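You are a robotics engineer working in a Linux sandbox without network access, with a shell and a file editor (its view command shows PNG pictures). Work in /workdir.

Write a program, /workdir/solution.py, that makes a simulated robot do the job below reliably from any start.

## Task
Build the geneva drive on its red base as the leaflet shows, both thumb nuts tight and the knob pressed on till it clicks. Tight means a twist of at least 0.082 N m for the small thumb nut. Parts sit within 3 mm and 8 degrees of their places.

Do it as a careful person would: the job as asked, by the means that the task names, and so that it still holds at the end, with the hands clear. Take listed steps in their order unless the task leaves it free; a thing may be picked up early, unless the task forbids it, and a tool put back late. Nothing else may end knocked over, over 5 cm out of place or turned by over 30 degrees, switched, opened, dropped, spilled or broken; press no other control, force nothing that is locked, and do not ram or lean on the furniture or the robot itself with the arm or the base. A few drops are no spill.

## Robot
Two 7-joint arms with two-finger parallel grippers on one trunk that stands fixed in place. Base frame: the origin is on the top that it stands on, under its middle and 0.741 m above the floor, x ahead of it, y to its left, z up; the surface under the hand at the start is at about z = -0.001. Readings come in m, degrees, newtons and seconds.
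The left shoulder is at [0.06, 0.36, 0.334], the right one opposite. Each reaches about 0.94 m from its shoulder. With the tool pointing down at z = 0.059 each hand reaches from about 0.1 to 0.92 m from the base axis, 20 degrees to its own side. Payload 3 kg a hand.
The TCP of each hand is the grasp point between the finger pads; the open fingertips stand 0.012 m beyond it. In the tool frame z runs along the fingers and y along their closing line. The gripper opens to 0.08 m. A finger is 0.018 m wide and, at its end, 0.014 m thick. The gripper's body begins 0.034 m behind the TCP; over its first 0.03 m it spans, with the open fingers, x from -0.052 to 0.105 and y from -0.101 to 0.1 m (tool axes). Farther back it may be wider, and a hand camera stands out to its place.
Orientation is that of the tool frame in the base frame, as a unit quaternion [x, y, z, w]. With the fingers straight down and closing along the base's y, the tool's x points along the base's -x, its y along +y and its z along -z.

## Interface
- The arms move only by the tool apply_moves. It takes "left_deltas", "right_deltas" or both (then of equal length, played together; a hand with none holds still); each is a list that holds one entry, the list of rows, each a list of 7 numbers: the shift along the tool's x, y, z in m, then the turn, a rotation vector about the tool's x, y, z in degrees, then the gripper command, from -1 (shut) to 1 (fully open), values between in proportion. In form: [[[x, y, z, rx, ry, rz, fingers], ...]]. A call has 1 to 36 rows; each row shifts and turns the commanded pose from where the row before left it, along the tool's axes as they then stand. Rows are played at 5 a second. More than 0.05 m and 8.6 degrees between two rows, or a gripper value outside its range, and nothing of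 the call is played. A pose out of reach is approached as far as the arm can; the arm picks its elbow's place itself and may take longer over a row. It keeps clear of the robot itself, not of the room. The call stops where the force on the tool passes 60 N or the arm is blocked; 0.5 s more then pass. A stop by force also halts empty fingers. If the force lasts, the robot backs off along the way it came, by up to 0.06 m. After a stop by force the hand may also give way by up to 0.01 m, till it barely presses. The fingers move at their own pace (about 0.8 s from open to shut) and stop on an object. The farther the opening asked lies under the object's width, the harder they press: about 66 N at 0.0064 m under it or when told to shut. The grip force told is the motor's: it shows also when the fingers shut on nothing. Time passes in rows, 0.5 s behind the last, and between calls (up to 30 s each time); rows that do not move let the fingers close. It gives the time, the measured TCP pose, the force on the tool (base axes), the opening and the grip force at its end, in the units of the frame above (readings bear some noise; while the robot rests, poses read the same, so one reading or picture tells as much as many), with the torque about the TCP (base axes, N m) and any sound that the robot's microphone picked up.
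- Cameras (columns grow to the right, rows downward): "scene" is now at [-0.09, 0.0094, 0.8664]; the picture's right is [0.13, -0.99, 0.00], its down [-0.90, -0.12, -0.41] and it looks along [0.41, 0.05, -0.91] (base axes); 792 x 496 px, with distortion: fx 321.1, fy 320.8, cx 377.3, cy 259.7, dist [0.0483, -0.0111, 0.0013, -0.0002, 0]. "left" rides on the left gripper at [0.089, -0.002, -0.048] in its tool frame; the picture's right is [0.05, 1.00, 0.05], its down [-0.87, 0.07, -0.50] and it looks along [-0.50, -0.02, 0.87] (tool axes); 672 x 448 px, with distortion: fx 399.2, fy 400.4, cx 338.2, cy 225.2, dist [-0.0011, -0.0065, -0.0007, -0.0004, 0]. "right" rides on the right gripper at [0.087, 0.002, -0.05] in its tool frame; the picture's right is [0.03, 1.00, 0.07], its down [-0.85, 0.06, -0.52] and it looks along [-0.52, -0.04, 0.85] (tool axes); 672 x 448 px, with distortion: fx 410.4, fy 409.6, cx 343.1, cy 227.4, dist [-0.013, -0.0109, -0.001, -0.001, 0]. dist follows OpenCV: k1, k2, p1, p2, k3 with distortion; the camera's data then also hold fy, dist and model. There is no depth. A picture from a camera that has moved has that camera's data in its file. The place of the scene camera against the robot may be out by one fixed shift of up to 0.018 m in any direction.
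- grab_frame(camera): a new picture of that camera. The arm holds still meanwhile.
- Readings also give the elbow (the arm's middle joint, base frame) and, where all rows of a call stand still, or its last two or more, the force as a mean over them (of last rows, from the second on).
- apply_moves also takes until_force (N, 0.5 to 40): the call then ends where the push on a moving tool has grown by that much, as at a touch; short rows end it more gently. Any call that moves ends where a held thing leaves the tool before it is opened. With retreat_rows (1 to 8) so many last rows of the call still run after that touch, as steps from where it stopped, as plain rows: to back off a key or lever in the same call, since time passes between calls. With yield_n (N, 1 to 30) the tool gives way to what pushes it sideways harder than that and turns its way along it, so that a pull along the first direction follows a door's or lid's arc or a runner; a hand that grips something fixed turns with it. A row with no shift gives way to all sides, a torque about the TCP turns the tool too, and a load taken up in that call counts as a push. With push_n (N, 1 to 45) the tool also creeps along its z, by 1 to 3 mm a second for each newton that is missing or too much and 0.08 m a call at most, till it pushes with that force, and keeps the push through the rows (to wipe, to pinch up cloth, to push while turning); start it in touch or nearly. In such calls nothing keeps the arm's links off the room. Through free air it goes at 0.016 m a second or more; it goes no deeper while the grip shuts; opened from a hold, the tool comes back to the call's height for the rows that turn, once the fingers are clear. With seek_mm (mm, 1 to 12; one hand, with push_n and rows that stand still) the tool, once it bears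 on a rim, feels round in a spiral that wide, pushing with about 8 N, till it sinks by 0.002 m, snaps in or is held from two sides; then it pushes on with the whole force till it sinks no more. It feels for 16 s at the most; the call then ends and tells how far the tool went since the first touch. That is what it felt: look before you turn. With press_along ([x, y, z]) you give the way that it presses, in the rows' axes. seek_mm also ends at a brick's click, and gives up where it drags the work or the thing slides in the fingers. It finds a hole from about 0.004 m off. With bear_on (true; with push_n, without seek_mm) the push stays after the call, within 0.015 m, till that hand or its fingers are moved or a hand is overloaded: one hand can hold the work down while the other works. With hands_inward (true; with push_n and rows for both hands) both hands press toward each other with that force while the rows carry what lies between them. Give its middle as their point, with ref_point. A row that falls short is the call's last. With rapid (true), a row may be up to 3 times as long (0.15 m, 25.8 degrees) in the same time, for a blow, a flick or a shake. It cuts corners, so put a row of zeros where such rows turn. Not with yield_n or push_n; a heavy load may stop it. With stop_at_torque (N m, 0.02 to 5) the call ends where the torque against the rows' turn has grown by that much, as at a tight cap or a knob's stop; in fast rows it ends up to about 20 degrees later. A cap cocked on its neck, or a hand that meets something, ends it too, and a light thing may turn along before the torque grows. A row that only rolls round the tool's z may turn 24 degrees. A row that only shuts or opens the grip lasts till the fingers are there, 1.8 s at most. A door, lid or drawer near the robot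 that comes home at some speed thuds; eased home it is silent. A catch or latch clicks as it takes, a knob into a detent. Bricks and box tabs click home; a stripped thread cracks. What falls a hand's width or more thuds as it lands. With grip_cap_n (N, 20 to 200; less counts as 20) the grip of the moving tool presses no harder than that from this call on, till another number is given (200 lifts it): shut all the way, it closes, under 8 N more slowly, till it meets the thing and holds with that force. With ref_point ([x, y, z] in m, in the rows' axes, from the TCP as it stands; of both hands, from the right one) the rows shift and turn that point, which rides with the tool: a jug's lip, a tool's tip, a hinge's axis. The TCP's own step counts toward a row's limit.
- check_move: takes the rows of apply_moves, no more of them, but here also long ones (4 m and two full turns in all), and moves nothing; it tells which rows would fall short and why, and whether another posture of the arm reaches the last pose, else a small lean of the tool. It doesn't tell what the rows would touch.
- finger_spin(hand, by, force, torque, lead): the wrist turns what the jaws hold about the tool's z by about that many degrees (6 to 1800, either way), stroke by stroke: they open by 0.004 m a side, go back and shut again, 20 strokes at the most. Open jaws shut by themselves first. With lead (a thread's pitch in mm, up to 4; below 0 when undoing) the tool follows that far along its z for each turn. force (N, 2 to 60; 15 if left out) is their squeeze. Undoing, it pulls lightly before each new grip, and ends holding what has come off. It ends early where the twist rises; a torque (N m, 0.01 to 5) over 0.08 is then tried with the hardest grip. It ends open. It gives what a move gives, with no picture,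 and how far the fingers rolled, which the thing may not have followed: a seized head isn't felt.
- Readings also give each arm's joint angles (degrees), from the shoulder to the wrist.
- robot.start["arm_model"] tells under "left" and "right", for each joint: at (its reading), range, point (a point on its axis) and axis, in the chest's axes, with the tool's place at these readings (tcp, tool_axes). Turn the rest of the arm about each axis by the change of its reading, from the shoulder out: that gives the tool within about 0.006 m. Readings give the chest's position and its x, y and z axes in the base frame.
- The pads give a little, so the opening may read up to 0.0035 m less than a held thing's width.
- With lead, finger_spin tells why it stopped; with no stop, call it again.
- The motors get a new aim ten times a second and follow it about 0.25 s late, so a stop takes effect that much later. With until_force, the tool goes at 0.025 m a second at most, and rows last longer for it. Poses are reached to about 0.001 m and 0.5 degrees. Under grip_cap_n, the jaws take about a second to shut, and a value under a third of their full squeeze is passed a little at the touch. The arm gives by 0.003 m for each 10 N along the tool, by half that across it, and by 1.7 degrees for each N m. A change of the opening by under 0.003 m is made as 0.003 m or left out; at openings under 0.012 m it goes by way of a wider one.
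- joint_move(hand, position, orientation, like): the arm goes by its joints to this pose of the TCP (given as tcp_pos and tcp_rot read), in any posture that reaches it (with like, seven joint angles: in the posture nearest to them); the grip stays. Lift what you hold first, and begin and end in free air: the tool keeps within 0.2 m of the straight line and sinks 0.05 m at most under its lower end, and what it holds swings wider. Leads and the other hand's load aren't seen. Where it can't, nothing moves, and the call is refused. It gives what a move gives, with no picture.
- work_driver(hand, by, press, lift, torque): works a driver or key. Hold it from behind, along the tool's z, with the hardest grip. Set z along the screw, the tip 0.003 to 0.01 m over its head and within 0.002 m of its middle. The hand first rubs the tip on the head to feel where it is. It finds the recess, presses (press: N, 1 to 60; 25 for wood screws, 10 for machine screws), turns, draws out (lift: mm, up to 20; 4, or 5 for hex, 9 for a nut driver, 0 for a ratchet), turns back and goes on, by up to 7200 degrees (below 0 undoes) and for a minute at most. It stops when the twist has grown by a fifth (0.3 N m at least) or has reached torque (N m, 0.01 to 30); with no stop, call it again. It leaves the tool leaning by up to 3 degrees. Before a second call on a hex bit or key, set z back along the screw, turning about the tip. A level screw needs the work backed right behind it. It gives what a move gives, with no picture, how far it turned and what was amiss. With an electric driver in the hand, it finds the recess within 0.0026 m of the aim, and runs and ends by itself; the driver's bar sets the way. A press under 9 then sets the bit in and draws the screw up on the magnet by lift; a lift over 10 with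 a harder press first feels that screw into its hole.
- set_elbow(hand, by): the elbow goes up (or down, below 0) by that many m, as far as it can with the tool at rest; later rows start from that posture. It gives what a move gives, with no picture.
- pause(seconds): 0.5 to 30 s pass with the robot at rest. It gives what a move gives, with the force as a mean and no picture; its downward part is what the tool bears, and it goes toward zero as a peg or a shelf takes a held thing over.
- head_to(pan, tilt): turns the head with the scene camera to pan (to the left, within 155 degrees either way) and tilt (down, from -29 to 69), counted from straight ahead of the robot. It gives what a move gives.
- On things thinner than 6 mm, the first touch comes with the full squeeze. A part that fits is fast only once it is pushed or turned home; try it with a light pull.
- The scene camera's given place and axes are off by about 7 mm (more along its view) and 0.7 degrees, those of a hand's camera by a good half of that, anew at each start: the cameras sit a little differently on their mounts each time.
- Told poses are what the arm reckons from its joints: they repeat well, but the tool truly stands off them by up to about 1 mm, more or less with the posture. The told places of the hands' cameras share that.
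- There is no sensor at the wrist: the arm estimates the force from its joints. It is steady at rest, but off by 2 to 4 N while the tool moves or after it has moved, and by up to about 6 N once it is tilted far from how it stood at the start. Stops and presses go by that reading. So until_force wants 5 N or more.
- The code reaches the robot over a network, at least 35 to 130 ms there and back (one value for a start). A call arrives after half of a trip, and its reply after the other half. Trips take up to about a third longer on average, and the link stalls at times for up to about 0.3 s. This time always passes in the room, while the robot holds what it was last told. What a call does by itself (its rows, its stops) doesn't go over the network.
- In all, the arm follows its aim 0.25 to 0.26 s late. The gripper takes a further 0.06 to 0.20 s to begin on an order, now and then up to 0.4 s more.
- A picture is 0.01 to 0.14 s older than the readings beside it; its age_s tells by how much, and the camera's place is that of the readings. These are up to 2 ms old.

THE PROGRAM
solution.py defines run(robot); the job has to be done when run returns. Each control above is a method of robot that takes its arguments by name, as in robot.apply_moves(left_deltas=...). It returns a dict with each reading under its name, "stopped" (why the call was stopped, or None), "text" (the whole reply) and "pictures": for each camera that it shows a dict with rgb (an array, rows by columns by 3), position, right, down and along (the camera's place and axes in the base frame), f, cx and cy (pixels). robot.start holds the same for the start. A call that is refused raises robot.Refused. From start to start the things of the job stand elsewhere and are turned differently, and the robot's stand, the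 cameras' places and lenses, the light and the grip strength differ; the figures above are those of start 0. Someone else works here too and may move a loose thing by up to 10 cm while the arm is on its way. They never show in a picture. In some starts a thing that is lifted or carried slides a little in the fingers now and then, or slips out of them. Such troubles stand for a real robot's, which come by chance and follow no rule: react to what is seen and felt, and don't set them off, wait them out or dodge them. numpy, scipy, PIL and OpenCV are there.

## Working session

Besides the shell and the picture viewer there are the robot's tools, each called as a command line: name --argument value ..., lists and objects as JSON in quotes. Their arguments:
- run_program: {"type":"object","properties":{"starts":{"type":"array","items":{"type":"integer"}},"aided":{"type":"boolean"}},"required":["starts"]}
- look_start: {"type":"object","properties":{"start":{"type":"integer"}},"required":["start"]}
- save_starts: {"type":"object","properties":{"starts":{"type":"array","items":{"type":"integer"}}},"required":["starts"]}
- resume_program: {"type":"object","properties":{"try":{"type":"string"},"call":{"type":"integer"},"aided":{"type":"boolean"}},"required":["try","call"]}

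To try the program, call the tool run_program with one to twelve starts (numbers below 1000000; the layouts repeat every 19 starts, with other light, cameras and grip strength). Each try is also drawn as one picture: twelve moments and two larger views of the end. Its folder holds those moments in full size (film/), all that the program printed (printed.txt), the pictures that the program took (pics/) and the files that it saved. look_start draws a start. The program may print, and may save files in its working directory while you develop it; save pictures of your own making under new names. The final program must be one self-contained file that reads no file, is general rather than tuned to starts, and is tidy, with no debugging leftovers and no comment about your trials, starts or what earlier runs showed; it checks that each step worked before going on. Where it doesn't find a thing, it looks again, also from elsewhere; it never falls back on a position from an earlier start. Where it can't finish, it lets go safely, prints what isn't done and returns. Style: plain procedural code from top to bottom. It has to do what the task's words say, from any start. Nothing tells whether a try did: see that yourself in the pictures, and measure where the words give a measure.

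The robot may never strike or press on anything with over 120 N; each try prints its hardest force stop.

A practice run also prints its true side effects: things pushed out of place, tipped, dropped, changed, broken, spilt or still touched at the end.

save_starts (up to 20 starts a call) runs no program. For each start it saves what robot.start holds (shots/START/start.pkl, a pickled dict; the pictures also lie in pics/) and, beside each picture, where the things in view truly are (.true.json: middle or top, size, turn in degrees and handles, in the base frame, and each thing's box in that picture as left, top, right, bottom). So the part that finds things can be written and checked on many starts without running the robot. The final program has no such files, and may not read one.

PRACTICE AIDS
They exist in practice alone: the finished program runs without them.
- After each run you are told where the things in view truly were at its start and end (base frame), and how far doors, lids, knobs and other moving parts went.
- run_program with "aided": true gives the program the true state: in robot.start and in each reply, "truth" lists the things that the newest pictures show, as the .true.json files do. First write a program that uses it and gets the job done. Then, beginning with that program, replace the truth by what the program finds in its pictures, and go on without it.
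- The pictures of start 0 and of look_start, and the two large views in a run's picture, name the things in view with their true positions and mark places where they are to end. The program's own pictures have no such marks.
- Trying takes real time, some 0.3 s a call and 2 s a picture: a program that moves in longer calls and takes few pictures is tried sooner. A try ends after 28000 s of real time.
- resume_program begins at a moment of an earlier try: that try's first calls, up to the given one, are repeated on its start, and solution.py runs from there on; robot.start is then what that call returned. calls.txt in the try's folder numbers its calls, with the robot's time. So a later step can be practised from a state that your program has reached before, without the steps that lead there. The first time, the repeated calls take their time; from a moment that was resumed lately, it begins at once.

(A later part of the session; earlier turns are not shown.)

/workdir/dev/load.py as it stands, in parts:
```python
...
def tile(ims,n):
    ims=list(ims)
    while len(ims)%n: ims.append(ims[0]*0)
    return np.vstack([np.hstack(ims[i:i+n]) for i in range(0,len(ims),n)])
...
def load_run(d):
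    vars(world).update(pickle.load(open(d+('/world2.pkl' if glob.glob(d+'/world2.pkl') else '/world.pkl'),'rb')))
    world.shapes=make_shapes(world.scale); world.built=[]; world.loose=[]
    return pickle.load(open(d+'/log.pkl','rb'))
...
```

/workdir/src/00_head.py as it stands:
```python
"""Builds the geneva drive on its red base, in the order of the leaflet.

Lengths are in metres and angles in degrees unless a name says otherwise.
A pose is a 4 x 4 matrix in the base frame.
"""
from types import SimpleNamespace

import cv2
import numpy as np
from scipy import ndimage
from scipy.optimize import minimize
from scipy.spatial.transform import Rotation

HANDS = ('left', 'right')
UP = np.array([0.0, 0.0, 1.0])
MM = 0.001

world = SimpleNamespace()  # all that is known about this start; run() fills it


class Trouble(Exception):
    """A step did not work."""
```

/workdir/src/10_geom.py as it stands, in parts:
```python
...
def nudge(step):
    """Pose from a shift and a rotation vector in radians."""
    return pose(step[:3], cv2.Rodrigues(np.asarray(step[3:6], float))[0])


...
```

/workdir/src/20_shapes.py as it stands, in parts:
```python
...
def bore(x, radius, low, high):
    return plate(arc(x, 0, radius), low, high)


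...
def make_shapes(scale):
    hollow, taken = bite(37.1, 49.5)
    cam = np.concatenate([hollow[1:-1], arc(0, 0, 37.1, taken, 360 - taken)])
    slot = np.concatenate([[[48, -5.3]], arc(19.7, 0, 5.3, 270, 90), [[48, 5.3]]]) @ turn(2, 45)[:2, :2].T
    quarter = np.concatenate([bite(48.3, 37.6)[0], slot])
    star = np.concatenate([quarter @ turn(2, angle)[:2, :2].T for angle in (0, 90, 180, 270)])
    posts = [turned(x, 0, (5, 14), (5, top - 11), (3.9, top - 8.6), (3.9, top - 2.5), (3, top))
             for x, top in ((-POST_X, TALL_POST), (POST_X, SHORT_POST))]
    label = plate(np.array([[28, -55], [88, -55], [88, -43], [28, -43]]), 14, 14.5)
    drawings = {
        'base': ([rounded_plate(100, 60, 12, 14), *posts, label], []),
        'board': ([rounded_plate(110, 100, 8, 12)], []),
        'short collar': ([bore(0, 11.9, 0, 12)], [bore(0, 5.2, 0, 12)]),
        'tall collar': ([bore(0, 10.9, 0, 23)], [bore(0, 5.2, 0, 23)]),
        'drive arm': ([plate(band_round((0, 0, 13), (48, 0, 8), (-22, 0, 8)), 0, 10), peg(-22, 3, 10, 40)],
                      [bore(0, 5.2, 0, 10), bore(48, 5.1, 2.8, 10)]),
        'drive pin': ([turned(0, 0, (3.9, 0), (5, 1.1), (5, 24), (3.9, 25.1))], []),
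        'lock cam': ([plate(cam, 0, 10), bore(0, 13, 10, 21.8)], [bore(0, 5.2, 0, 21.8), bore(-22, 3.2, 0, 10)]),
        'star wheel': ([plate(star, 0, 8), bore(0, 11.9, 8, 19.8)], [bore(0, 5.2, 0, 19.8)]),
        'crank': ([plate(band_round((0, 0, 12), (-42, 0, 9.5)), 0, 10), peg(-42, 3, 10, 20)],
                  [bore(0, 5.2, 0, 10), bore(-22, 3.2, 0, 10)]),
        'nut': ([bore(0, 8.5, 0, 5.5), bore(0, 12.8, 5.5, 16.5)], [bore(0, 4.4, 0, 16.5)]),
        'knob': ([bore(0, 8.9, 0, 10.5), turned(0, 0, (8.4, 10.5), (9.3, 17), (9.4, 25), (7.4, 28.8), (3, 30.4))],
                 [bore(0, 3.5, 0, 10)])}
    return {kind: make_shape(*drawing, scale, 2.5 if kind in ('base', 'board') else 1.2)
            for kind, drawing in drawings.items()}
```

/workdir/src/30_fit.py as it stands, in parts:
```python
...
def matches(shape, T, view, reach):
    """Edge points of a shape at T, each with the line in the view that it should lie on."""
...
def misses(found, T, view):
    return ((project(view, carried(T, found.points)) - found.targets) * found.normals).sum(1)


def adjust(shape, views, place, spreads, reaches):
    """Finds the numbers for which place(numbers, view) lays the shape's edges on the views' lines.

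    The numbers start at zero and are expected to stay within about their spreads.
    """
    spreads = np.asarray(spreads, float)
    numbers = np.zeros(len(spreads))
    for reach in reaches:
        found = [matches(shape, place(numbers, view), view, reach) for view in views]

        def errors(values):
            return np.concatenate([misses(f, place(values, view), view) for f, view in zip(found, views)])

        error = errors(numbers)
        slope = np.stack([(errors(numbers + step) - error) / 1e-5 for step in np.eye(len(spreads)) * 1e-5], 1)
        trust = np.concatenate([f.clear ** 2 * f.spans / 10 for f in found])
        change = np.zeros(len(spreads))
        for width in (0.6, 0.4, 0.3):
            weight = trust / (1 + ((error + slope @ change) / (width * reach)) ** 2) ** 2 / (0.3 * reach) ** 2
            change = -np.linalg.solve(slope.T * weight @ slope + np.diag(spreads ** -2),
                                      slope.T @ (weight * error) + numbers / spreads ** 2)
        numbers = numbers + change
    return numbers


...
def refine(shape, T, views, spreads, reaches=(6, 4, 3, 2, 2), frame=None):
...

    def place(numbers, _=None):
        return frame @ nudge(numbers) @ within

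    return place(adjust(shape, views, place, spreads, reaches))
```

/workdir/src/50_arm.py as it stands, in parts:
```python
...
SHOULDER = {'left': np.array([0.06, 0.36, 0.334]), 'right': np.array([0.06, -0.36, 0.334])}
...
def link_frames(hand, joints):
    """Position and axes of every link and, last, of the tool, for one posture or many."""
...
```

```bash
cd /workdir && cat dev/ex5.py dev/ex6b.py dev/t9.py dev/t10.py dev/truth.py
```

```text
TRUE = {'crank': 'blue crank', 'nut': 'small thumb nut', 'knob': 'crank knob', 'base': 'model base'}
_command = command
def command(name, **kw):
    try:
        return _command(name, **kw)
    except Trouble:
        if name == 'joint_move': print('REFUSED', joints_of(kw['hand']), np.round(kw['like']), arm_gap(kw['hand'], np.array([kw['like']]), joints_of(other_hand(kw['hand'])), False))
        raise
def extra():
    return [l for l in world.reading['text'].split('\n') if not l.startswith(('left_', 'right_', 'chest', 'head', 'time', 'left joints', 'right joints'))]
def status(h, tag, want=None):
    t = tool_of(h)
    e = '' if want is None else f'err {(t[:3, 3] - want[:3, 3]) * 1000} rot {np.degrees(rotation_vector(t[:3, :3] @ want[:3, :3].T))}'
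    print(' ', tag, e, 'F', world.reading[h + '_contact_force'], 'M', world.reading[h + '_ft_torque'], 'gap', gap_of(h), world.reading[h + '_grasp_force'], *extra())

def main(robot):
    np.set_printoptions(precision=2)
    TT = begin(robot)
    rough = world.base
    for i, h in enumerate(('right', 'left')):
        print(measure_base(h, i > 0), world.scale, world.base[:3, 3] * 1000, heading(world.base[:, 0]), world.mount_error[h][:3, 3] * 1000, rotation_vector(world.mount_error[h][:3, :3]) * 1000, world.reading['time'])
    world.leaflet = shifted(world.leaflet, world.base[:3, 3] - rough[:3, 3])
    k = world.scale * MM
    built = []
    jobs = [('short collar', 0, 'left', (-34, 0, 14), None, 24, 4, 77.7), ('tall collar', 0, 'left', (34, 0, 14), None, 22, 12, 66.7),
            ('drive arm', 0, 'left', (-34, 0, 26), 90, 26, 1.5, 77.7), ('drive pin', 0, 'left', (-34, 48, 28.8), None, 10, 12, 36),
            ('lock cam', 0, 'left', (-34, 0, 36), 90, 26, 11.5, 77.7), ('star wheel', 0, 'right', (34, 0, 37), 0, 24, 10.5, 66.7),
            ('crank', 0, 'right', (-34, 0, 58), 90, 24, 1.5, 77.7), ('nut', 0, 'right', (-34, 0, 68), None, 26, 6, 77.7),
            ('nut', 1, 'right', (34, 0, 57), None, 26, 6, 66.7), ('knob', 0, 'right', (-34, -42, 68), None, 19, 8, 78)]
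    for kind, idx, h, seat, yaw, width, tip, entry in jobs:
        print('==', kind, world.reading['time'])
        shape = world.shapes[kind]
        t = TT[TRUE.get(kind, kind)][idx]
        for attempt in range(3):
            c = np.array(t['centre']); az = heading(c - SHOULDER[h])
            views = [view_from(h, c, 0.16, az + np.arange(-90, 91, 30), (35, 25)), view_from(h, c, 0.15, az + np.arange(-90, 91, 30), (0, 10, 20))]
            t = min((u for u in views[-1].truth if u['name'] == t['name']), key=lambda u: length(u['centre'] - c))
            if length(t['centre'] - c) < 0.002: break
        Rs = [turn(2, t['yaw'])] if kind != 'knob' else [turn(2, a) @ turn(0, 90) for a in range(0, 360, 15)]
        T = max((refine(shape, pose(c, R) @ pose(-shape.middle), views) for R in Rs), key=lambda T: agreement(shape, T, views))
        print('  fit', agreement(shape, T, views), (carried(T, shape.middle) - c) * 1000, angle_between(T[:3, 2], UP))
        if kind != 'knob': T = pose(T[:3, 3] + shape.middle[2] * (T[:3, 2] - UP), turn(2, heading(T[:, 0])))
        obstacles = np.concatenate([carried(P, world.shapes[n].skin) for n, P in built + [('base', world.base)]])
        best = None
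        for gy in (range(0, 360, 30) if yaw is None or kind == 'star wheel' else (0, 180)):
            G = pose([0, 0, tip * k + FINGERTIP], pointing_down(gy))
            if kind == 'knob':
                G = pose([0, 0, 0.021], pointing_down(heading(T[2, :3]), -45)); G[:3, 3] += T[2, :3] * 0.0075
            q, cost = best_posture(h, T @ G, joints_of(h))
            for py in (range(0, 360, 30) if yaw is None else (0, 90, 180, 270) if kind == 'star wheel' else (yaw,)):
                S = pose(np.array(seat) * k, turn(2, py))
                q2, c2 = best_posture(h, world.base @ S @ G, q, pull=0.003)
                up = max(0, entry * k + 0.003 - (S @ G)[2, 3] - 0.034)
                if np.isfinite(cost + c2) and (best is None or cost + c2 < best[0]) and hand_gap(h, shifted(world.base @ S @ G, up * UP), width * k + 0.006, obstacles) > 0.0008:
                    best = cost + c2, G, S, q, q2, up
        _, G, S, q, q2, up = best
        set_fingers(h, width * k + 0.012)
        go_to(h, shifted(T @ G, 0.07 * UP), q)
        go_straight(h, shifted(T @ G, 0.015 * UP))
        go_straight(h, T @ G, step=0.004, until_force=10); status(h, 'at grasp', T @ G)
        set_fingers(h, 0.0); status(h, 'shut', T @ G)
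        H = inverse(tool_of(h)) @ T
        H[1, 3] -= carried(H, [0, 0, G[2, 3] - 0.006])[1]
        go_straight(h, shifted(T @ G, 0.09 * UP))
        above = (max(entry, 70) - seat[2]) * k
        go_to(h, shifted(world.base @ S @ G, (above + 0.03) * UP), q2)
        go_straight(h, shifted(world.base @ S @ G, ((entry - seat[2]) * k + 0.012) * UP))
        v = look(h, 'held|' + kind)
        P = refine(shape, v.tool @ H, [v], (0.0005,) * 3 + (0.01, 0.01, 0.1))
        D = inverse(v.tool @ H) @ P
        print('  in hand', agreement(shape, P, [v]), D[:3, 3] * 1000, np.degrees(rotation_vector(D[:3, :3])))
        v.others = [(shape, P)] + [(world.shapes[n], Q) for n, Q in built]
        B = refine(world.shapes['base'], world.base, [v], (0.001, 0.001, 0.0002, 1e-5, 1e-5, 0.01))
        print('  base', agreement(world.shapes['base'], B, [v]), (B[:3, 3] - world.base[:3, 3]) * 1000, heading(B[:, 0]) - heading(world.base[:, 0]))
        H = inverse(v.tool) @ P
        goal = B @ S
        if kind in ('drive pin', 'knob'):
            n = 'drive arm' if kind == 'drive pin' else 'crank'
            A = refine(world.shapes[n], dict(built)[n], [v], (0.001, 0.001, 0.0002, 1e-5, 1e-5, 0.03))
            goal[:3, 3] = carried(A, np.array([48, 0, 2.8] if kind == 'drive pin' else [-42, 0, 10]) * k)
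            print('  host', agreement(world.shapes[n], A, [v]), (goal[:3, 3] - (B @ S)[:3, 3]) * 1000)
        want = goal @ inverse(H)
        w = shifted(want, ((entry - seat[2]) * k + 0.003) * UP)
        go_straight(h, w, step=0.002); status(h, 'over', w)
        ok = go_straight(h, shifted(want, (up if up else -0.002) * UP), step=0.002, until_force=8); status(h, 'down', want)
        if kind == 'nut':
            for i in range(3):
                command('finger_spin', hand=h, by=1800, force=15, torque=0.15, lead=1.25); status(h, f'spin {world.reading["time"]}', want)
                if tool_of(h)[2, 3] - want[2, 3] < 0.0012: break
            world.aim[h] = tool_of(h)
        elif kind in ('drive pin', 'knob'):
            for f in (10, 25, 40):
                play(h, np.zeros((10, 6)), push_n=f, press_along=(-tool_of(h)[2, :3]).tolist()); status(h, f'push {f}', want)
            world.aim[h] = tool_of(h)
        elif tool_of(h)[2, 3] - want[2, 3] > up + 0.002:
            play(h, np.zeros((10, 6)), push_n=10, seek_mm=3); status(h, 'seek', want)
            world.aim[h] = tool_of(h)
        set_fingers(h, width * k + 0.007); status(h, 'open', want)
        go_straight(h, shifted(world.aim[h], 0.03 * UP), step=0.01)
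        go_straight(h, shifted(world.aim[h], (0.15 - world.aim[h][2, 3]) * UP))
        v = look(h, 'placed|' + kind)
        world.base = refine(world.shapes['base'], world.base, [v], (0.003, 0.003, 0.00002, 1e-5, 1e-5, 0.03), (10, 6, 4, 2, 2))
        P = refine(shape, world.base @ S, [v], (0.0005, 0.0005, 0.001, 0.001, 0.001, 0.1))
        built.append((kind, P))
        D = inverse(world.base @ S) @ P
        print('  placed', agreement(shape, P, [v]), D[:3, 3] * 1000, np.degrees(rotation_vector(D[:3, :3])))
        print('  true', [(u['name'], u['centre'], u['yaw'], u['tilt']) for u in v.truth if u['name'] in ('model base', t['name'], 'drive arm')], 'want', carried(world.base @ S, shape.middle) * 1000)
def main(robot):
    L = restore(robot)
    h = 'right'; k = world.scale * MM; kind = 'knob'; shape = world.shapes[kind]
    c = np.array([0.411, -0.234, 0.015]); az = heading(c - SHOULDER[h])
    views = [view_from(h, c, 0.16, az + np.arange(-90, 91, 30), (35, 25)), view_from(h, c, 0.15, az + np.arange(-90, 91, 30), (0, 10, 20))]
    fits = [refine(shape, pose(c, turn(2, a) @ turn(0, 90)) @ pose(-shape.middle), views) for a in range(0, 360, 15)]
    print([(round(heading(T[:, 2])), round(agreement(shape, T, views), 2)) for T in fits])
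    T = max(fits, key=lambda T: agreement(shape, T, views))
    print('  fit', agreement(shape, T, views), (carried(T, shape.middle) - c) * 1000, angle_between(T[:3, 2], UP), heading(T[:, 2]))
    built = [('crank', world.base @ pose(np.array([-34, 0, 58]) * k, turn(2, 90))), ('nut', world.base @ pose(np.array([-34, 0, 68]) * k)),
             ('lock cam', world.base @ pose(np.array([-34, 0, 36]) * k, turn(2, 90))), ('star wheel', world.base @ pose(np.array([34, 0, 37]) * k)), ('nut', world.base @ pose(np.array([34, 0, 57]) * k))]
    obstacles = np.concatenate([carried(P, world.shapes[n].skin) for n, P in built + [('base', world.base)]])
    best = None
    for tilt in (-45,):
        G = pose([0, 0, 0.021], pointing_down(heading(-T[2, :3]), tilt)); 
        G = G @ pose([0, 0, -0.005])
        print('tool at pick', (T @ G)[:3, 2], (T @ G)[:3, 0], 'gap', hand_gap(h, T @ G, 0.03, []) - 0.012 * world.scale)
        q, cost = best_posture(h, T @ G, joints_of(h))
        print(q, cost)
        for py in range(0, 360, 30):
            S = pose(np.array([-34, -42, 68]) * k, turn(2, py))
            q2, c2 = best_posture(h, world.base @ S @ G, q, pull=0.003)
            g = hand_gap(h, world.base @ S @ G, 0.026, obstacles)
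            print(py, c2, g)
            if np.isfinite(cost + c2) and (best is None or cost + c2 < best[0]) and g > 0.002:
                best = cost + c2, G, S, q, q2
    _, G, S, q, q2 = best
    set_fingers(h, 0.032)
    go_to(h, shifted(T @ G, 0.07 * UP), q)
    go_straight(h, shifted(T @ G, 0.015 * UP))
    go_straight(h, T @ G, step=0.004, until_force=10); status(h, 'at grasp', T @ G); tr(h, 'crank knob')
    set_fingers(h, 0.0); status(h, 'shut', T @ G); tr(h, 'crank knob')
    H = inverse(tool_of(h)) @ T
    go_straight(h, shifted(T @ G, 0.12 * UP))
    go_to(h, shifted(world.base @ S @ G, 0.06 * UP), q2)
    go_straight(h, shifted(world.base @ S @ G, 0.022 * UP))
    v = tr(h, 'crank knob', 'blue crank')
    P = refine(shape, v.tool @ H, [v], (0.001,) * 3 + (0.05, 0.05, 0.01))
    D = inverse(v.tool @ H) @ P
    print('  in hand', agreement(shape, P, [v]), D[:3, 3] * 1000, np.degrees(rotation_vector(D[:3, :3])), carried(P, shape.middle) * 1000)
    v.others = [(shape, P)] + [(world.shapes[n], Q) for n, Q in built]
    H = inverse(v.tool) @ P
    goal = world.base @ S
    A = refine(world.shapes['crank'], dict(built)['crank'], [v], (0.001, 0.001, 0.0002, 1e-5, 1e-5, 0.03))
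    goal[:3, 3] = carried(A, np.array([-42, 0, 10]) * k)
    print('  host', agreement(world.shapes['crank'], A, [v]), (goal[:3, 3] - (world.base @ S)[:3, 3]) * 1000)
    want = goal @ inverse(H)
    w = shifted(want, 0.013 * UP)
    go_straight(h, w, step=0.002); status(h, 'over', w); tr(h, 'crank knob', 'blue crank')
    go_straight(h, shifted(want, -0.002 * UP), step=0.001, until_force=6); status(h, 'down', want); tr(h, 'crank knob', 'blue crank')
    play(h, np.zeros((10, 6)), push_n=8, seek_mm=2, press_along=(-tool_of(h)[2, :3]).tolist()); status(h, 'seek', want); tr(h, 'crank knob', 'blue crank')
    for f in (12, 16, 20, 25, 30, 40):
        play(h, np.zeros((8, 6)), push_n=f, press_along=(-tool_of(h)[2, :3]).tolist()); status(h, f'push {f}', want); tr(h, 'crank knob', 'blue crank')
        print([k for k in world.reading if not k.startswith(('left_', 'right_'))])
    world.aim[h] = tool_of(h)
    set_fingers(h, 0.027); status(h, 'open', want)
    go_straight(h, shifted(world.aim[h], 0.06 * UP), step=0.01); tr(h, 'crank knob', 'blue crank')
    print(carried(goal, shape.middle) * 1000)
exec(open('/workdir/dev/load.py').read())
for d in DATA:
    if len(sys.argv)>1 and d[-2:] not in sys.argv[1:]: continue
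    L=load_run(d); S=[log_view(l) for l in L if l['tag']=='survey']
    for v in S: v.pose=v.told@world.mount_error[v.hand]
    world.leaflet=world.leaflet@pose([-0.008,0,0])
    for V,b0 in zip((S[:4],S[4:]),world.boards):
        for v in V: v.others=[(world.shapes['board'],b) for b in world.boards]
        TRACE=[]; t0=time.time(); F=find_parts(V,list(LOOKS))
        TT=[]
        for v in V:
            for t in v.truth:
                if KIND.get(t['name'],t['name']) in LOOKS and t not in TT: TT.append(t)
        print(d[-2:],'time',round(time.time()-t0,1))
        for p in F:
            m=carried(p.pose,p.shape.middle); t=min(TT,key=lambda t:length(m-t['centre']),default=None)
            ok=t is not None and KIND.get(t['name'],t['name'])==p.kind and length(m-t['centre'])<0.006
            if ok: TT.remove(t)
            if not ok or p.weight<70 or abs(t['tilt']-angle_between(p.pose[:3,2],UP))>5: print('   ','ok ' if ok else 'BAD',p.kind.ljust(12),f'share {p.share:.2f} w {p.weight:4.0f} light {p.light.round(2)} n {len(p.views)} tilt {angle_between(p.pose[:3,2],UP):.0f}',*((t['tilt'],((m-t['centre'])*1000).round(1)) if ok else (m,)))
        for t in TT:
          if length(t['centre']-b0[:3,3])<0.2: print('    MISSED',t['name'],t['centre'],t['tilt'])
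exec(open('/workdir/dev/load.py').read())
from collections import defaultdict
R=defaultdict(list); fits={}
for d in DATA:
    L=load_run(d); world.leaflet=world.leaflet@pose([-0.008,0,0]); fits[d]=[]
    for a,b in zip(L,L[1:]):
        if a['tag'].startswith('top') and b['tag']=='side'+a['tag'][3:]:
            V=[log_view(a),log_view(b)]
            for v in V: v.pose=v.told@world.mount_error[v.hand]; v.others=[(world.shapes['board'],x) for x in world.boards]
            t=b['target']; k=KIND.get(t['name'],t['name']); t0=time.time()
            spots=(project(V[0],np.array(t['centre']))+np.mgrid[-20:21:2,-20:21:2].T.reshape(-1,2)).astype(int)
            p=identify([k],V[0],spots,V,6)
            if p is None: print(d[-2:],k,'NONE'); continue
            q=settled(p); fits[d].append((k,q.pose))
            e=(q.middle-t['centre'])*1000; each=[agreement(q.shape,q.pose,[v]) for v in V]; tilt=angle_between(q.pose[:3,2],UP)
            R[k].append([q.share,min(each),length(e[:2]),e[2],stands_out(q,V[0]),time.time()-t0])
            if (q is p)!=(3<t['tilt']<85) or length(e)>1.8 or abs(tilt-t['tilt'])>3 or min(each)<0.4: print(d[-2:],k,q is not p,np.round(each,2),e.round(1),round(tilt),t['tilt'],[v.hand for v in V])
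for k,r in R.items(): print(k.ljust(13),*np.percentile(r,[0,50,100],axis=0).T.round(2))
pickle.dump(fits,open('/workdir/dev/fits.pkl','wb'))
import json,glob
def truth_of(s):
    out=[]
    for f in sorted(glob.glob(f'/workdir/shots/{s%19}/pics/*.true.json'))+sorted(glob.glob(f'/workdir/shots/{s%19+19}/pics/*.true.json')):
        d=json.load(open(f)); d=d['things'] if isinstance(d,dict) and 'things' in d else d
        for t in d:
            if not any(u['name']==t['name'] and sum(abs(a-b) for a,b in zip(u['centre'],t['centre']))<0.012 for u in out): out.append(t)
    return out
```

View /workdir/start0/pics/000_scene.png

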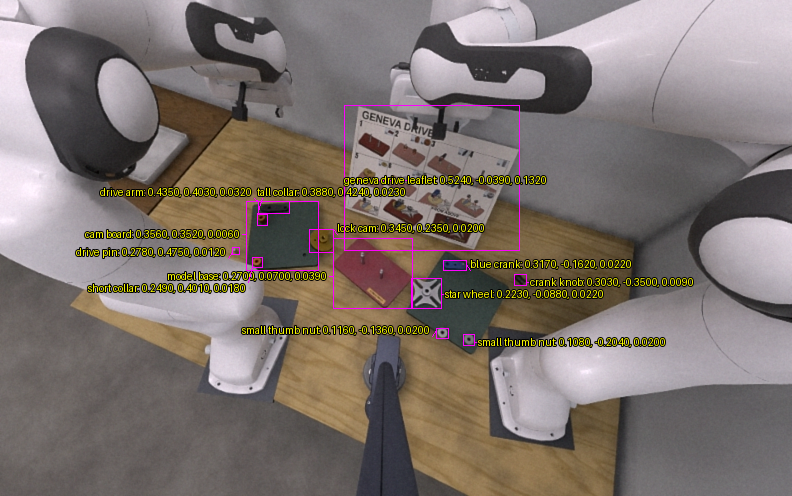

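```bash
cd /workdir && ls runs runs/007* runs/007*/pics | head -120
```

```text
runs:
002_start0
003_start9
005_start9
006_start9
007_start15
008_start15
009_start15
010_start15
011_start15
012_start38
012_start41
012_start43
013_start39
013_start42
013_start45
013_start46
013_start48
013_start49
013_start52
013_start54
013_start55
013_start56

runs/007_start15:
calls.txt
film
film.png
log.pkl
pics
printed.txt
solution.py

runs/007_start15/pics:
000_left.json
000_left.png
000_right.json
000_right.png
000_scene.json
000_scene.png
004_scene.json
004_scene.png
008_right.json
008_right.png
010_right.json
010_right.png
012_right.json
012_right.png
015_right.json
015_right.png
017_right.json
017_right.png
024_left.json
024_left.png
027_left.json
027_left.png
032_left.json
032_left.png
034_left.json
034_left.png
037_left.json
037_left.png
042_left.json
042_left.png
048_left.json
048_left.png
063_left.json
063_left.png
070_left.json
070_left.png
073_left.json
073_left.png
075_left.json
075_left.png
086_left.json
086_left.png
093_left.json
093_left.png
096_left.json
096_left.png
098_left.json
098_left.png
109_left.json
109_left.png
116_left.json
116_left.png
121_left.json
121_left.png
129_left.json
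129_left.png
143_left.json
143_left.png
153_left.json
153_left.png
155_left.json
155_left.png
158_left.json
158_left.png
168_left.json
168_left.png
175_left.json
175_left.png
180_right.json
180_right.png
182_right.json
182_right.png
192_right.json
192_right.png
199_right.json
199_right.png
203_right.json
203_right.png
205_right.json
205_right.png
215_right.json
215_right.png
222_right.json
222_right.png
224_right.json
224_right.png
```

```bash
cd /workdir && cat > dev/v1.py <<'E'
exec(open('/workdir/dev/load.py').read())
L=pickle.load(open('/workdir/runs/007_start15/log.pkl','rb'))
ims=[l['pic']['rgb'][:,:,::-1] for l in L if l['tag'].startswith('held')]
print([l['tag'] for l in L])
cv2.imwrite('dev/a.png',cv2.resize(tile(ims,3),None,fx=0.85,fy=0.85))
E
python3 dev/v1.py; cat runs/007_start15/printed.txt | cut -c1-230 | head -70
```

```text
['scene', '', '', '', '', '', '', '', '', '', '', '', '', 'held|short collar', 'placed|short collar', '', '', 'held|tall collar', 'placed|tall collar', '', '', 'held|drive arm', 'placed|drive arm', '', '', 'held|drive pin', 'placed|drive pin', '', '', 'held|lock cam', 'placed|lock cam', '', '', 'held|star wheel', 'placed|star wheel', '', '', 'held|crank', 'placed|crank', '', '', 'held|nut', 'placed|nut', '', '']
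True 1.0226267417595483 [355.25  57.47  -6.72] 33.650254561539036 [-0.81  0.79  0.07] [ 1.69 -3.44 -2.6 ] 19.8
True 1.0226632403164868 [355.33  57.13  -7.35] 33.45901165275297 [-1.25  1.58  7.3 ] [-2.07 -5.04  1.54] 42.0
== short collar 42.0
  fit 0.7530012314992046 [-0.41 -0.77 -0.09] 0.9264022884064465
  at grasp err [ 0.4   0.08 -0.56] rot [ 0.14 -0.07  0.04] F [-2.2, -0.6, 3.9] M [-0.2, -0.09, -0.05] gap 0.0364 0.1
  shut err [ 0.1   0.08 -0.26] rot [ 0.11  0.03 -0.07] F [-2.6, -0.6, 4.0] M [-0.24, -0.12, -0.05] gap 0.0238 33.4
  in hand 0.4724610676417713 [-0.56 -0.25  0.01] [-0.14 -0.11 -0.1 ]
  base 0.6818837168504707 [-0.06 -0.23 -0.23] -0.06395801065736606
  over err [-0.41  0.12  0.1 ] rot [-0.02 -0.09  0.06] F [-1.7, -0.6, 3.0] M [-0.13, -0.17, 0.02] gap 0.0238 32.7
  down err [-0.21  0.12 18.75] rot [-0.02 -0.09  0.06] F [-1.2, -2.3, 2.5] M [0.16, -0.05, 0.08] gap 0.0238 33.4
  open err [-0.21  0.12 18.85] rot [-0.02 -0.09  0.06] F [-1.1, -2.3, 2.9] M [0.16, -0.04, 0.07] gap 0.0316 0.0
  placed 0.443093584593392 [-0.06  0.24 -0.27] [-0.   -0.    0.29]
  true [('model base', [0.356, 0.058, 0.033], 34.0, 0), ('short collar', [0.327, 0.038, 0.013], 6.0, 0), ('drive arm', [0.424, 0.377, 0.026], -78.0, 0)] want [326.31  37.81  13.1 ]
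== tall collar 82.5
  fit 0.8319812147250389 [-0.58 -0.56 -0.62] 1.8377822419508358
  at grasp err [-0.11  0.35 -0.6 ] rot [ 0.    0.   -0.11] F [-0.7, -1.6, 3.1] M [-0.01, -0.02, 0.03] gap 0.0347 0.0
  shut err [-0.21  0.35 -0.5 ] rot [ 0.    0.   -0.11] F [-0.9, -1.6, 3.1] M [-0.02, -0.03, 0.01] gap 0.0221 33.2
  in hand 0.5090369403521812 [ 0.55 -0.3  -0.37] [-0.4   0.43 -0.08]
  base 0.6733690670305944 [ 0.21  0.15 -0.04] 0.05253846371309834
  over err [-0.22 -0.35  0.45] rot [ 0.16  0.08 -0.08] F [0.4, -0.7, 2.8] M [-0.26, 0.06, 0.06] gap 0.0221 33.3
  down err [ 0.08 -0.45 -0.56] rot [ 0.16  0.08 -0.08] F [-1.0, 0.5, 3.8] M [-0.21, -0.17, 0.06] gap 0.0221 32.9 stopped in row 30 (left hand): the force on the tool changed by as much as was asked; the commanded pose now lies on 
  open err [ 0.08 -0.45 -0.56] rot [ 0.16  0.08 -0.08] F [-0.9, 0.2, 3.3] M [-0.22, -0.17, 0.06] gap 0.0291 0.2
  placed 0.46173236859679384 [-0.1   0.   -0.14] [ 0.   -0.   -0.21]
  true [('model base', [0.356, 0.058, 0.033], 34.0, 0), ('tall collar', [0.385, 0.077, 0.019], -115.0, 0), ('drive arm', [0.424, 0.377, 0.026], -78.0, 0)] want [384.46  76.43  18.73]
== drive arm 108.7
  fit 0.5574544011253993 [-0.53 -0.55 -0.71] 0.06372535314790417
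  at grasp err [-0.27  0.23  0.05] rot [-0.07 -0.09 -0.04] F [-2.5, -1.0, 4.7] M [-0.06, -0.16, -0.12] gap 0.0381 0.1
  shut err [-0.47  0.33 -0.05] rot [-0.07 -0.09  0.03] F [-2.1, -0.9, 3.7] M [-0.07, -0.13, -0.13] gap 0.0258 33.0
  in hand 0.7362597926028821 [ 0.08 -0.57 -0.66] [ 0.   -0.02  0.29]
  base 0.7346855515409254 [-0.33  0.36 -0.5 ] -0.06883861092993726
  over err [ 0.29  0.16 -0.05] rot [-0.13 -0.3  -0.14] F [-0.1, -0.6, 0.5] M [-0.29, 0.14, -0.16] gap 0.0258 33.4
  down err [0.49 0.26 7.72] rot [-0.13 -0.3  -0.14] F [-0.3, -0.2, 2.7] M [-0.19, -0.04, -0.08] gap 0.0258 33.2
  open err [0.49 0.26 7.92] rot [-0.13 -0.3  -0.14] F [-1.1, 0.4, 3.1] M [-0.22, -0.09, -0.06] gap 0.0336 0.0
  placed 0.6809720246595721 [-0.04 -0.09 -0.37] [-0.   -0.   -0.21]
  true [('model base', [0.356, 0.058, 0.033], 34.0, 0), ('drive arm', [0.319, 0.049, 0.04], 123.0, 0)] want [319.01  49.29  39.68]
== drive pin 136.8
REFUSED [ 36.4  -1.9 -21.5 159.9 -24.2  37.6 -31.1] [ 83. -14. -77. 172. -50.  18. -59.] [0.02]
joint_move was refused: it found no way there; nothing moved
  fit 0.5086432753446284 [ 0.05 -1.23 -0.75] 2.9448813602699806
  at grasp err [0.15 0.12 0.41] rot [ 0.01  0.23 -0.1 ] F [-1.3, -1.1, 1.5] M [-0.21, -0.07, 0.03] gap 0.0227 0.0
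  shut err [0.05 0.02 0.51] rot [ 0.01  0.23 -0.1 ] F [-1.4, -1.2, 1.5] M [-0.2, -0.08, 0.05] gap 0.0095 32.6
  in hand 0.6335658737755935 [ 0.24  0.41 -0.27] [ 0.01  0.25 -0.1 ]
  base 0.7786252729527058 [-0.2  -0.21 -0.08] 0.004268603409215643
  host 0.6227523796423446 [ 0.09 -0.29 -0.25]
  over err [ 0.13 -0.51  0.12] rot [-0.27 -0.15 -0.05] F [-0.8, -0.8, 3.3] M [-0.02, 0.1, -0.11] gap 0.0095 33.0
  down err [-0.17  0.69  4.78] rot [-0.27  0.01  0.04] F [0.1, -0.6, 4.4] M [0.03, 0.19, 0.0] gap 0.0095 33.1 stopped in row 6 (left hand): the force on the tool changed by as much as was asked; the commanded pose now lies on the 
  push 10 err [-0.17  0.39  4.18] rot [0.05 0.02 0.11] F [-1.9, 3.0, 9.9] M [0.05, 0.2, 0.0] gap 0.0095 33.1
  push 25 err [-0.17  0.89 -4.32] rot [-0.27 -0.16  0.28] F [-5.4, 7.8, 25.7] M [-0.04, 0.16, 0.09] gap 0.0095 32.5
  push 40 err [ 0.23  0.39 -7.62] rot [-0.73 -0.82 -0.05] F [-7.3, 10.3, 39.3] M [-0.28, -0.1, -0.06] gap 0.0095 32.8
  open err [ 0.03  0.39 -6.12] rot [-0.66 -0.73 -0.05] F [0.3, 0.0, 3.5] M [-0.17, 0.22, -0.05] gap 0.0174 0.0
  placed 0.2948928493349316 [-0.95 -0.27  0.45] [-0.    0.    0.12]
  true [('model base', [0.356, 0.058, 0.033], 34.0, 0), ('drive arm', [0.32, 0.05, 0.04], 121.0, 3), ('drive pin', [0.301, 0.081, 0.032], 152.0, 3)] want [299.15  78.66  34.93]
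== lock cam 185.1
  fit 0.6733541637721412 [-0.48 -0.25 -0.08] 0.19603389422895384
  at grasp err [0.26 0.33 0.28] rot [ 0.08 -0.08  0.03] F [0.0, -1.5, 2.3] M [-0.08, 0.04, -0.13] gap 0.0384 0.1
  shut err [-0.04  0.03  0.28] rot [ 0.16 -0.    0.03] F [-0.7, -1.6, 2.9] M [-0.03, 0.07, -0.13] gap 0.0266 33.0
  in hand 0.5993466728768065 [ 0.09  0.57 -0.46] [0.07 0.02 0.28]
  base 0.5377710853443546 [ 0.13 -0.   -0.07] -0.0067116610069675176
  over err [-0.21  0.38 -0.43] rot [ 0.18  0.15 -0.05] F [-0.4, -0.5, -1.3] M [-0.14, 0.07, 0.01] gap 0.0266 33.5
  down err [ 0.09 -0.22 -0.39] rot [ 0.02  0.11 -0.05] F [-2.0, 1.1, 4.4] M [-0.27, -0.07, 0.08] gap 0.0266 33.0
  open err [-0.01 -0.02 -0.39] rot [ 0.02  0.11 -0.05] F [-0.5, 0.8, 2.2] M [-0.28, 0.04, 0.09] gap 0.0336 0.0
  placed 0.6026299051067099 [ 0.25 -0.01  0.35] [ 0.    0.01 -0.14]
  true [('model base', [0.356, 0.058, 0.033], 34.0, 0), ('drive arm', [0.32, 0.05, 0.04], 122.0, 0), ('lock cam', [0.33, 0.033, 0.041], 123.0, 0)] want [329.7   32.67  40.61]
== star wheel 213.7
  fit 0.7976424710712359 [-0.41 -0.4   0.22] 0.4284266991793058
  at grasp err [-0.29 -0.3  -0.34] rot [-0.05  0.11 -0.03] F [0.4, 0.5, 2.3] M [0.03, 0.01, 0.14] gap 0.037 0.0
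  shut err [-0.39 -0.3  -0.24] rot [-0.05  0.11 -0.03] F [0.8, 0.8, 2.1] M [0.01, 0.05, 0.16] gap 0.0241 32.8
  in hand 0.7687145537188775 [ 0.02 -0.23  0.19] [ 0.04  0.03 -0.04]
  base 0.6533196758230025 [0.27 1.17 0.43] 0.03960581023127219
  over err [-0.31 -0.29 -0.81] rot [-0.15 -0.18 -0.1 ] F [2.1, -0.6, 1.8] M [0.11, 0.16, 0.16] gap 0.0241 33.2
```

View /workdir/dev/a.png

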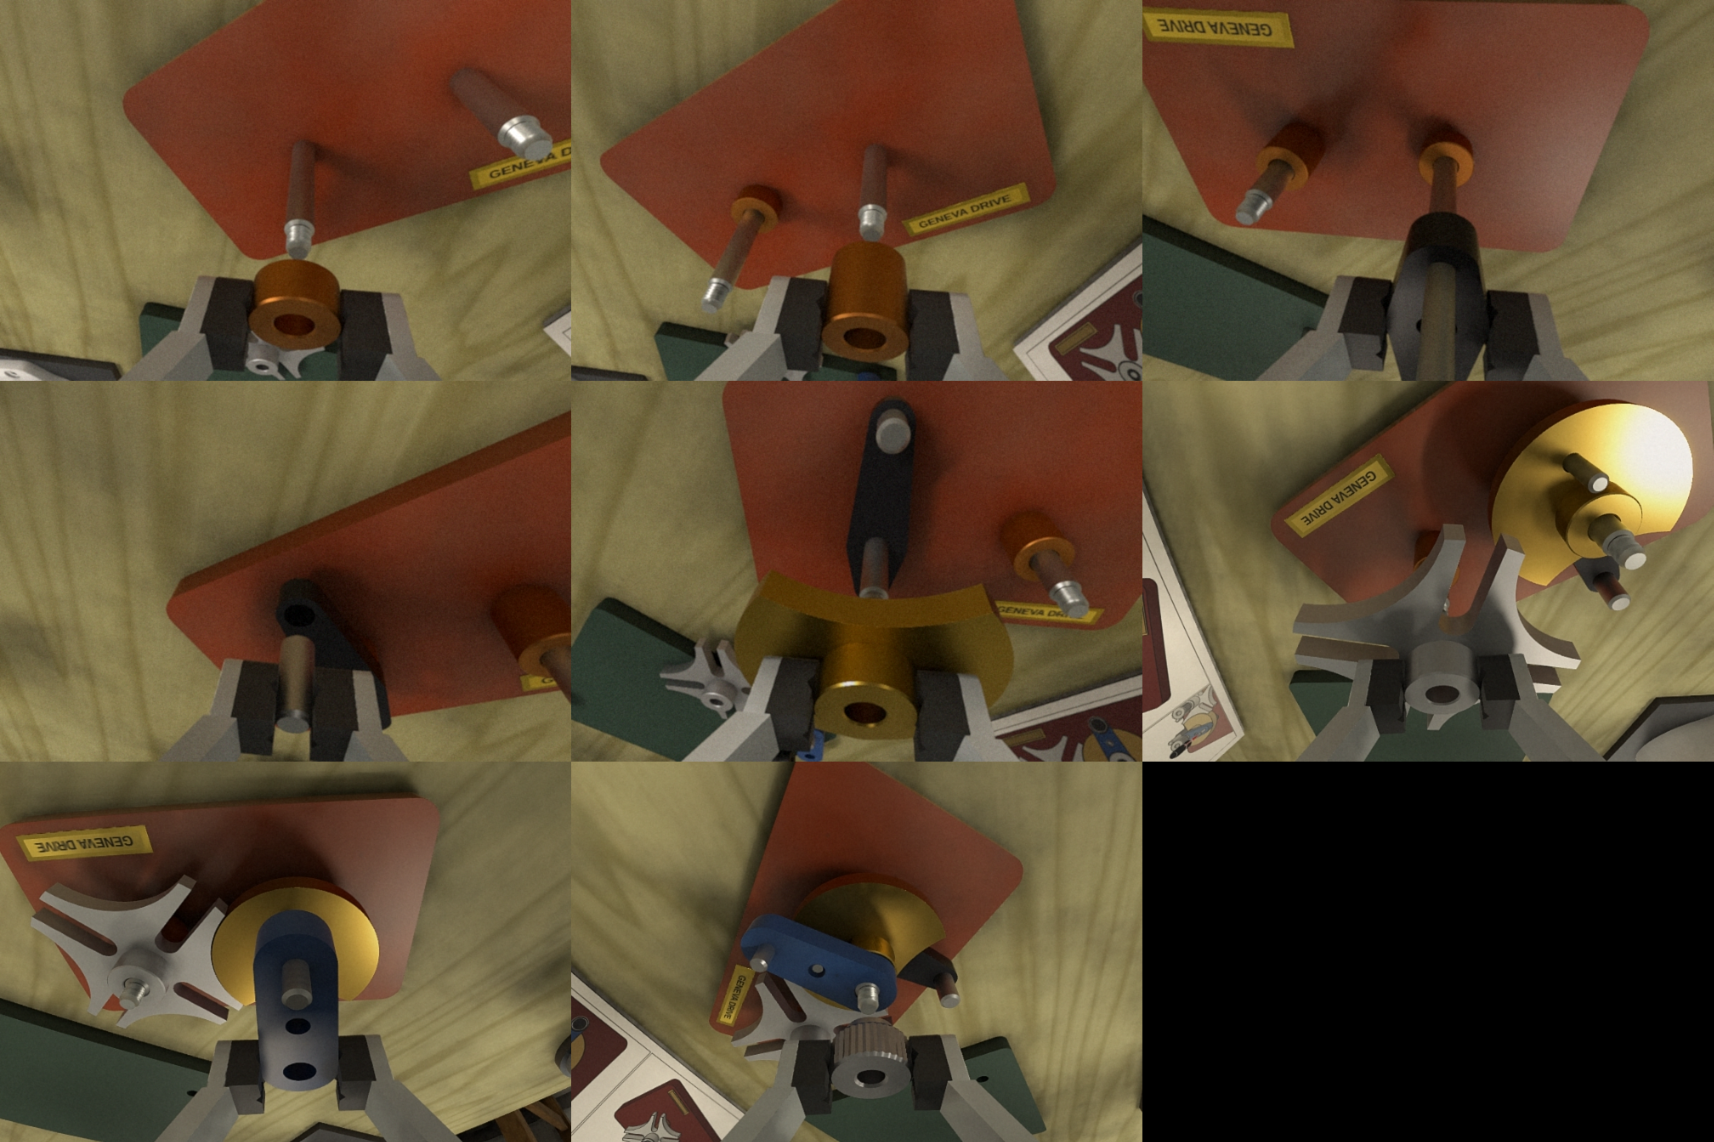

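```bash
cd /workdir && grep -h -E "seek|push|down|spin" runs/009*/printed.txt runs/010*/printed.txt runs/008*/printed.txt | cut -c1-520 | head -30; grep -h -E "spin" runs/007*/printed.txt | cut -c1-520; grep -h "stopped in row" runs/007*/printed.txt | head -1 | cut -c100-600
```

```text
  down err [1.09 0.06 9.73] rot [ 0.15  0.05 -0.05] F [2.2, 1.4, 3.0] M [-0.1, -0.08, 0.26] gap 0.0179 33.2 stopped in row 7 (right hand): the force on the tool changed by as much as was asked; the commanded pose now lies on the row's line, as far along as the tool got
  seek err [-1.71 -1.04  0.43] rot [-0.32  0.13  0.01] F [2.5, -0.2, 3.0] M [-0.03, 0.17, 0.11] gap 0.0179 33.2 the right tool went since the first touch: [-0.0022, -0.0012, -0.0089] stopped in row 10 (right hand): it sank and bears again, or is held from two sides; the commanded pose is now the measured one
  push 12 err [-0.91 -0.74 -0.77] rot [ 0.04  0.3  -0.01] F [2.2, -2.4, 12.2] M [0.17, 0.38, 0.23] gap 0.0179 32.9 heard: snap
  push 16 err [-0.51 -0.64 -0.97] rot [ 0.14  0.3  -0.05] F [2.7, -2.6, 15.2] M [0.2, 0.38, 0.26] gap 0.0179 33.0
  push 20 err [-0.01 -0.54 -1.17] rot [ 0.14  0.3  -0.05] F [2.2, -3.3, 18.2] M [0.2, 0.37, 0.25] gap 0.0179 32.9
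  push 25 err [ 0.79 -0.34 -1.57] rot [ 0.36  0.31 -0.14] F [2.1, -4.9, 26.3] M [0.24, 0.46, 0.28] gap 0.0179 32.5
  push 30 err [ 1.89 -0.14 -1.87] rot [ 0.4   0.31 -0.03] F [0.6, -5.3, 29.6] M [0.18, 0.35, 0.34] gap 0.0179 33.6
  push 40 err [ 2.49  0.26 -2.37] rot [ 0.4   0.31 -0.03] F [-0.1, -5.0, 40.2] M [0.14, 0.38, 0.32] gap 0.0182 32.9
  down [299.1  79.2  51.5] F [-0.6, -1.0, 3.6] M [0.11, 0.15, -0.14] gap 0.0095 33.4 stopped in row 10 (left hand): the force on the tool changed by as much as was asked; the commanded pose now lies on the row's line, as far along as the tool got
  seek [298.7  79.8  43.8] F [0.5, -0.2, 2.9] M [-0.05, 0.06, -0.04] gap 0.0095 32.4 the left tool went since the first touch: [-0.0005, 0.0004, -0.0074] stopped in row 10 (left hand): it sank and bears again, or is held from two sides; the commanded pose is now the measured one
  push 10 [298.7  79.7  43.2] F [-0.8, 1.3, 9.8] M [-0.06, 0.06, -0.05] gap 0.0095 32.7
  push 13 [298.7  79.7  43. ] F [-1.3, 2.0, 12.5] M [-0.04, 0.07, -0.05] gap 0.0095 32.8
  push 16 [298.8  79.8  42.7] F [-2.0, 2.9, 16.0] M [-0.07, 0.06, -0.04] gap 0.0095 33.3
  push 20 [299.3  79.9  42.4] F [-2.6, 3.6, 19.1] M [-0.09, 0.04, -0.03] gap 0.0095 33.8
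  spin 356.8 err [0.08 0.02 3.67] rot [  -1.15    0.55 -150.34] F [0.5, 0.7, 0.5] M [0.0, 0.13, 0.05] gap 0.0412 0.0 fingers rolled: 1050.0 strokes: 7
  spin 428.2 err [-0.62  0.22 -0.73] rot [ -0.33   1.42 -98.16] F [2.1, -0.5, -0.2] M [0.17, 0.11, 0.1] gap 0.0406 0.2 fingers rolled: 852.0 strokes: 7 stopped: the twist at the wrist rose to the torque asked for
p 0.0221 32.9 stopped in row 30 (left hand): the force on the tool changed by as much as was asked; the commanded pose now lies on the row's line, as far along as the tool got
```

```bash
cd /workdir && cp -r src dev/src_v1 && python3 - <<'E'
import re
def sub(path, old, new):
    s=open(path).read(); assert s.count(old)==1,(path,old,s.count(old)); open(path,'w').write(s.replace(old,new))
sub('src/00_head.py','from scipy.optimize import minimize\n','')
# ---- fit: several things at once
sub('src/30_fit.py','''def adjust(shape, views, place, spreads, reaches):
    """Finds the numbers for which place(numbers, view) lays the shape's edges on the views' lines.
''','''def adjust(views, place, spreads, reaches):
    """Finds the numbers for which the shapes and poses from place(numbers, view) lie on the views' lines.
''')
sub('src/30_fit.py','''        found = [matches(shape, place(numbers, view), view, reach) for view in views]

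        def errors(values):
            return np.concatenate([misses(f, place(values, view), view) for f, view in zip(found, views)])
''','''        found = [[matches(shape, T, view, reach) for shape, T in place(numbers, view)] for view in views]

        def errors(values):
            return np.concatenate([misses(f, T, view) for view, some in zip(views, found)
                                   for f, (_, T) in zip(some, place(values, view))])
''')
sub('src/30_fit.py','for f in found])','for some in found for f in some])')
sub('src/30_fit.py','''
    def place(numbers, _=None):
        return frame @ nudge(numbers) @ within

    return place(adjust(shape, views, place, spreads, reaches))
''','''    numbers = adjust(views, lambda step, _: [(shape, frame @ nudge(step) @ within)], spreads, reaches)
    return frame @ nudge(numbers) @ within
''')
sub('src/20_shapes.py',"'nut': ([bore(0, 8.5, 0, 5.5), bore(0, 12.8, 5.5, 16.5)], [bore(0, 4.4, 0, 16.5)]),","'nut': ([bore(0, 8.5, 0, 5.5), bore(0, 12.7, 5.5, 16.7)], [bore(0, 4.5, 0, 16.7)]),")
E
cat > dev/t11.py <<'E'
exec(open('/workdir/dev/load.py').read())
for d in sorted(glob.glob('/workdir/runs/01[23]_start*')):
    try: load_run(d)
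    except Exception as e: print(d,e); continue
    print(d[-2:],[(world.parked[h],link_frames(h,world.parked[h])[-1][0]-SHOULDER[h]) for h in HANDS])
for lean in (-25,-40,-55):
    for bend in (120,135,150):
        print(lean,bend,link_frames('left',np.array([0,lean,0,bend,0,180-lean-bend,-45.]))[-1][0])
E
python3 dev/t11.py; cat runs/013_start56/printed.txt | cut -c1-200 | head -20
```

```text
38 [(array([-30., -25.,   0., 120.,   0.,  85., -75.]), array([0.363, 0.209, 0.163])), (array([-20., -55.,   0., 135.,   0., 100., -65.]), array([ 0.226, -0.082,  0.19 ]))]
41 [(array([-30., -25.,   0., 120.,   0.,  85., -75.]), array([0.363, 0.209, 0.163])), (array([-30., -40.,   0., 120.,   0., 100., -75.]), array([ 0.27 , -0.156,  0.236]))]
43 [(array([-30., -55.,   0., 120.,   0., 115., -75.]), array([0.164, 0.095, 0.279])), (array([-30., -25.,   0., 120.,   0.,  85., -75.]), array([ 0.363, -0.209,  0.163]))]
39 [(array([-30., -25.,   0., 120.,   0.,  85., -75.]), array([0.363, 0.209, 0.163])), (array([-30., -40.,   0., 120.,   0., 100., -75.]), array([ 0.27 , -0.156,  0.236]))]
42 [(array([-30., -25.,   0., 120.,   0.,  85., -75.]), array([0.363, 0.209, 0.163])), (array([-30., -40.,   0., 120.,   0., 100., -75.]), array([ 0.27 , -0.156,  0.236]))]
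45 [(array([-30., -25.,   0., 120.,   0.,  85., -75.]), array([0.363, 0.209, 0.163])), (array([-20., -55.,   0., 135.,   0., 100., -65.]), array([ 0.226, -0.082,  0.19 ]))]
46 [(array([-30., -25.,   0., 120.,   0.,  85., -75.]), array([0.363, 0.209, 0.163])), (array([-30., -25.,   0., 120.,   0.,  85., -75.]), array([ 0.363, -0.209,  0.163]))]
48 [(array([-30., -25.,   0., 120.,   0.,  85., -75.]), array([0.363, 0.209, 0.163])), (array([-30., -40.,   0., 120.,   0., 100., -75.]), array([ 0.27 , -0.156,  0.236]))]
49 [(array([-30., -25.,   0., 120.,   0.,  85., -75.]), array([0.363, 0.209, 0.163])), (array([-10., -40.,   0., 120.,   0., 100., -55.]), array([ 0.307, -0.054,  0.236]))]
52 [(array([-30., -25.,   0., 120.,   0.,  85., -75.]), array([0.363, 0.209, 0.163])), (array([-30., -25.,   0., 120.,   0.,  85., -75.]), array([ 0.363, -0.209,  0.163]))]
54 [(array([-30., -25.,   0., 120.,   0.,  85., -75.]), array([0.363, 0.209, 0.163])), (array([-30., -55.,   0., 135.,   0., 100., -75.]), array([ 0.208, -0.12 ,  0.19 ]))]
55 [(array([-30., -25.,   0., 120.,   0.,  85., -75.]), array([0.363, 0.209, 0.163])), (array([-20., -25.,   0., 120.,   0.,  85., -65.]), array([ 0.394, -0.143,  0.163]))]
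/workdir/runs/013_start56 [Errno 2] No such file or directory: '/workdir/runs/013_start56/world.pkl'
-25 120 [0.479 0.36  0.497]
-25 135 [0.478 0.36  0.394]
-25 150 [0.451 0.36  0.296]
-40 120 [0.372 0.36  0.57 ]
-40 135 [0.398 0.36  0.471]
-40 150 [0.397 0.36  0.368]
-55 120 [0.25  0.36  0.613]
-55 135 [0.3   0.36  0.524]
-55 150 [0.326 0.36  0.425]
REFUSED right [-3.8, -22.3, 2.2, 115.9, -0.3, 86.5, -24.0] [-20.0, -55.0, 0.0, 120.0, 0.0, 115.0, -65.0] [0.06]
Traceback (most recent call last):
  File "solution.py", line 872, in run
    main(robot)
    ~~~~^^^^^^^
  File "solution.py", line 912, in main
    TT = begin(robot)
  File "solution.py", line 861, in begin
    for h in HANDS: park(h)
                    ~~~~^^^
  File "solution.py", line 711, in park
    travel(hand, world.parked[hand])
    ~~~~~~^^^^^^^^^^^^^^^^^^^^^^^^^^
  File "solution.py", line 702, in travel
    reply = command('joint_move', hand=hand, position=p.tolist(), like=q.tolist(),
  File "solution.py", line 880, in command
    return _command(name, **kw)
  File "solution.py", line 648, in command
    raise Trouble(f'{name} was refused: {refusal}') from None
```

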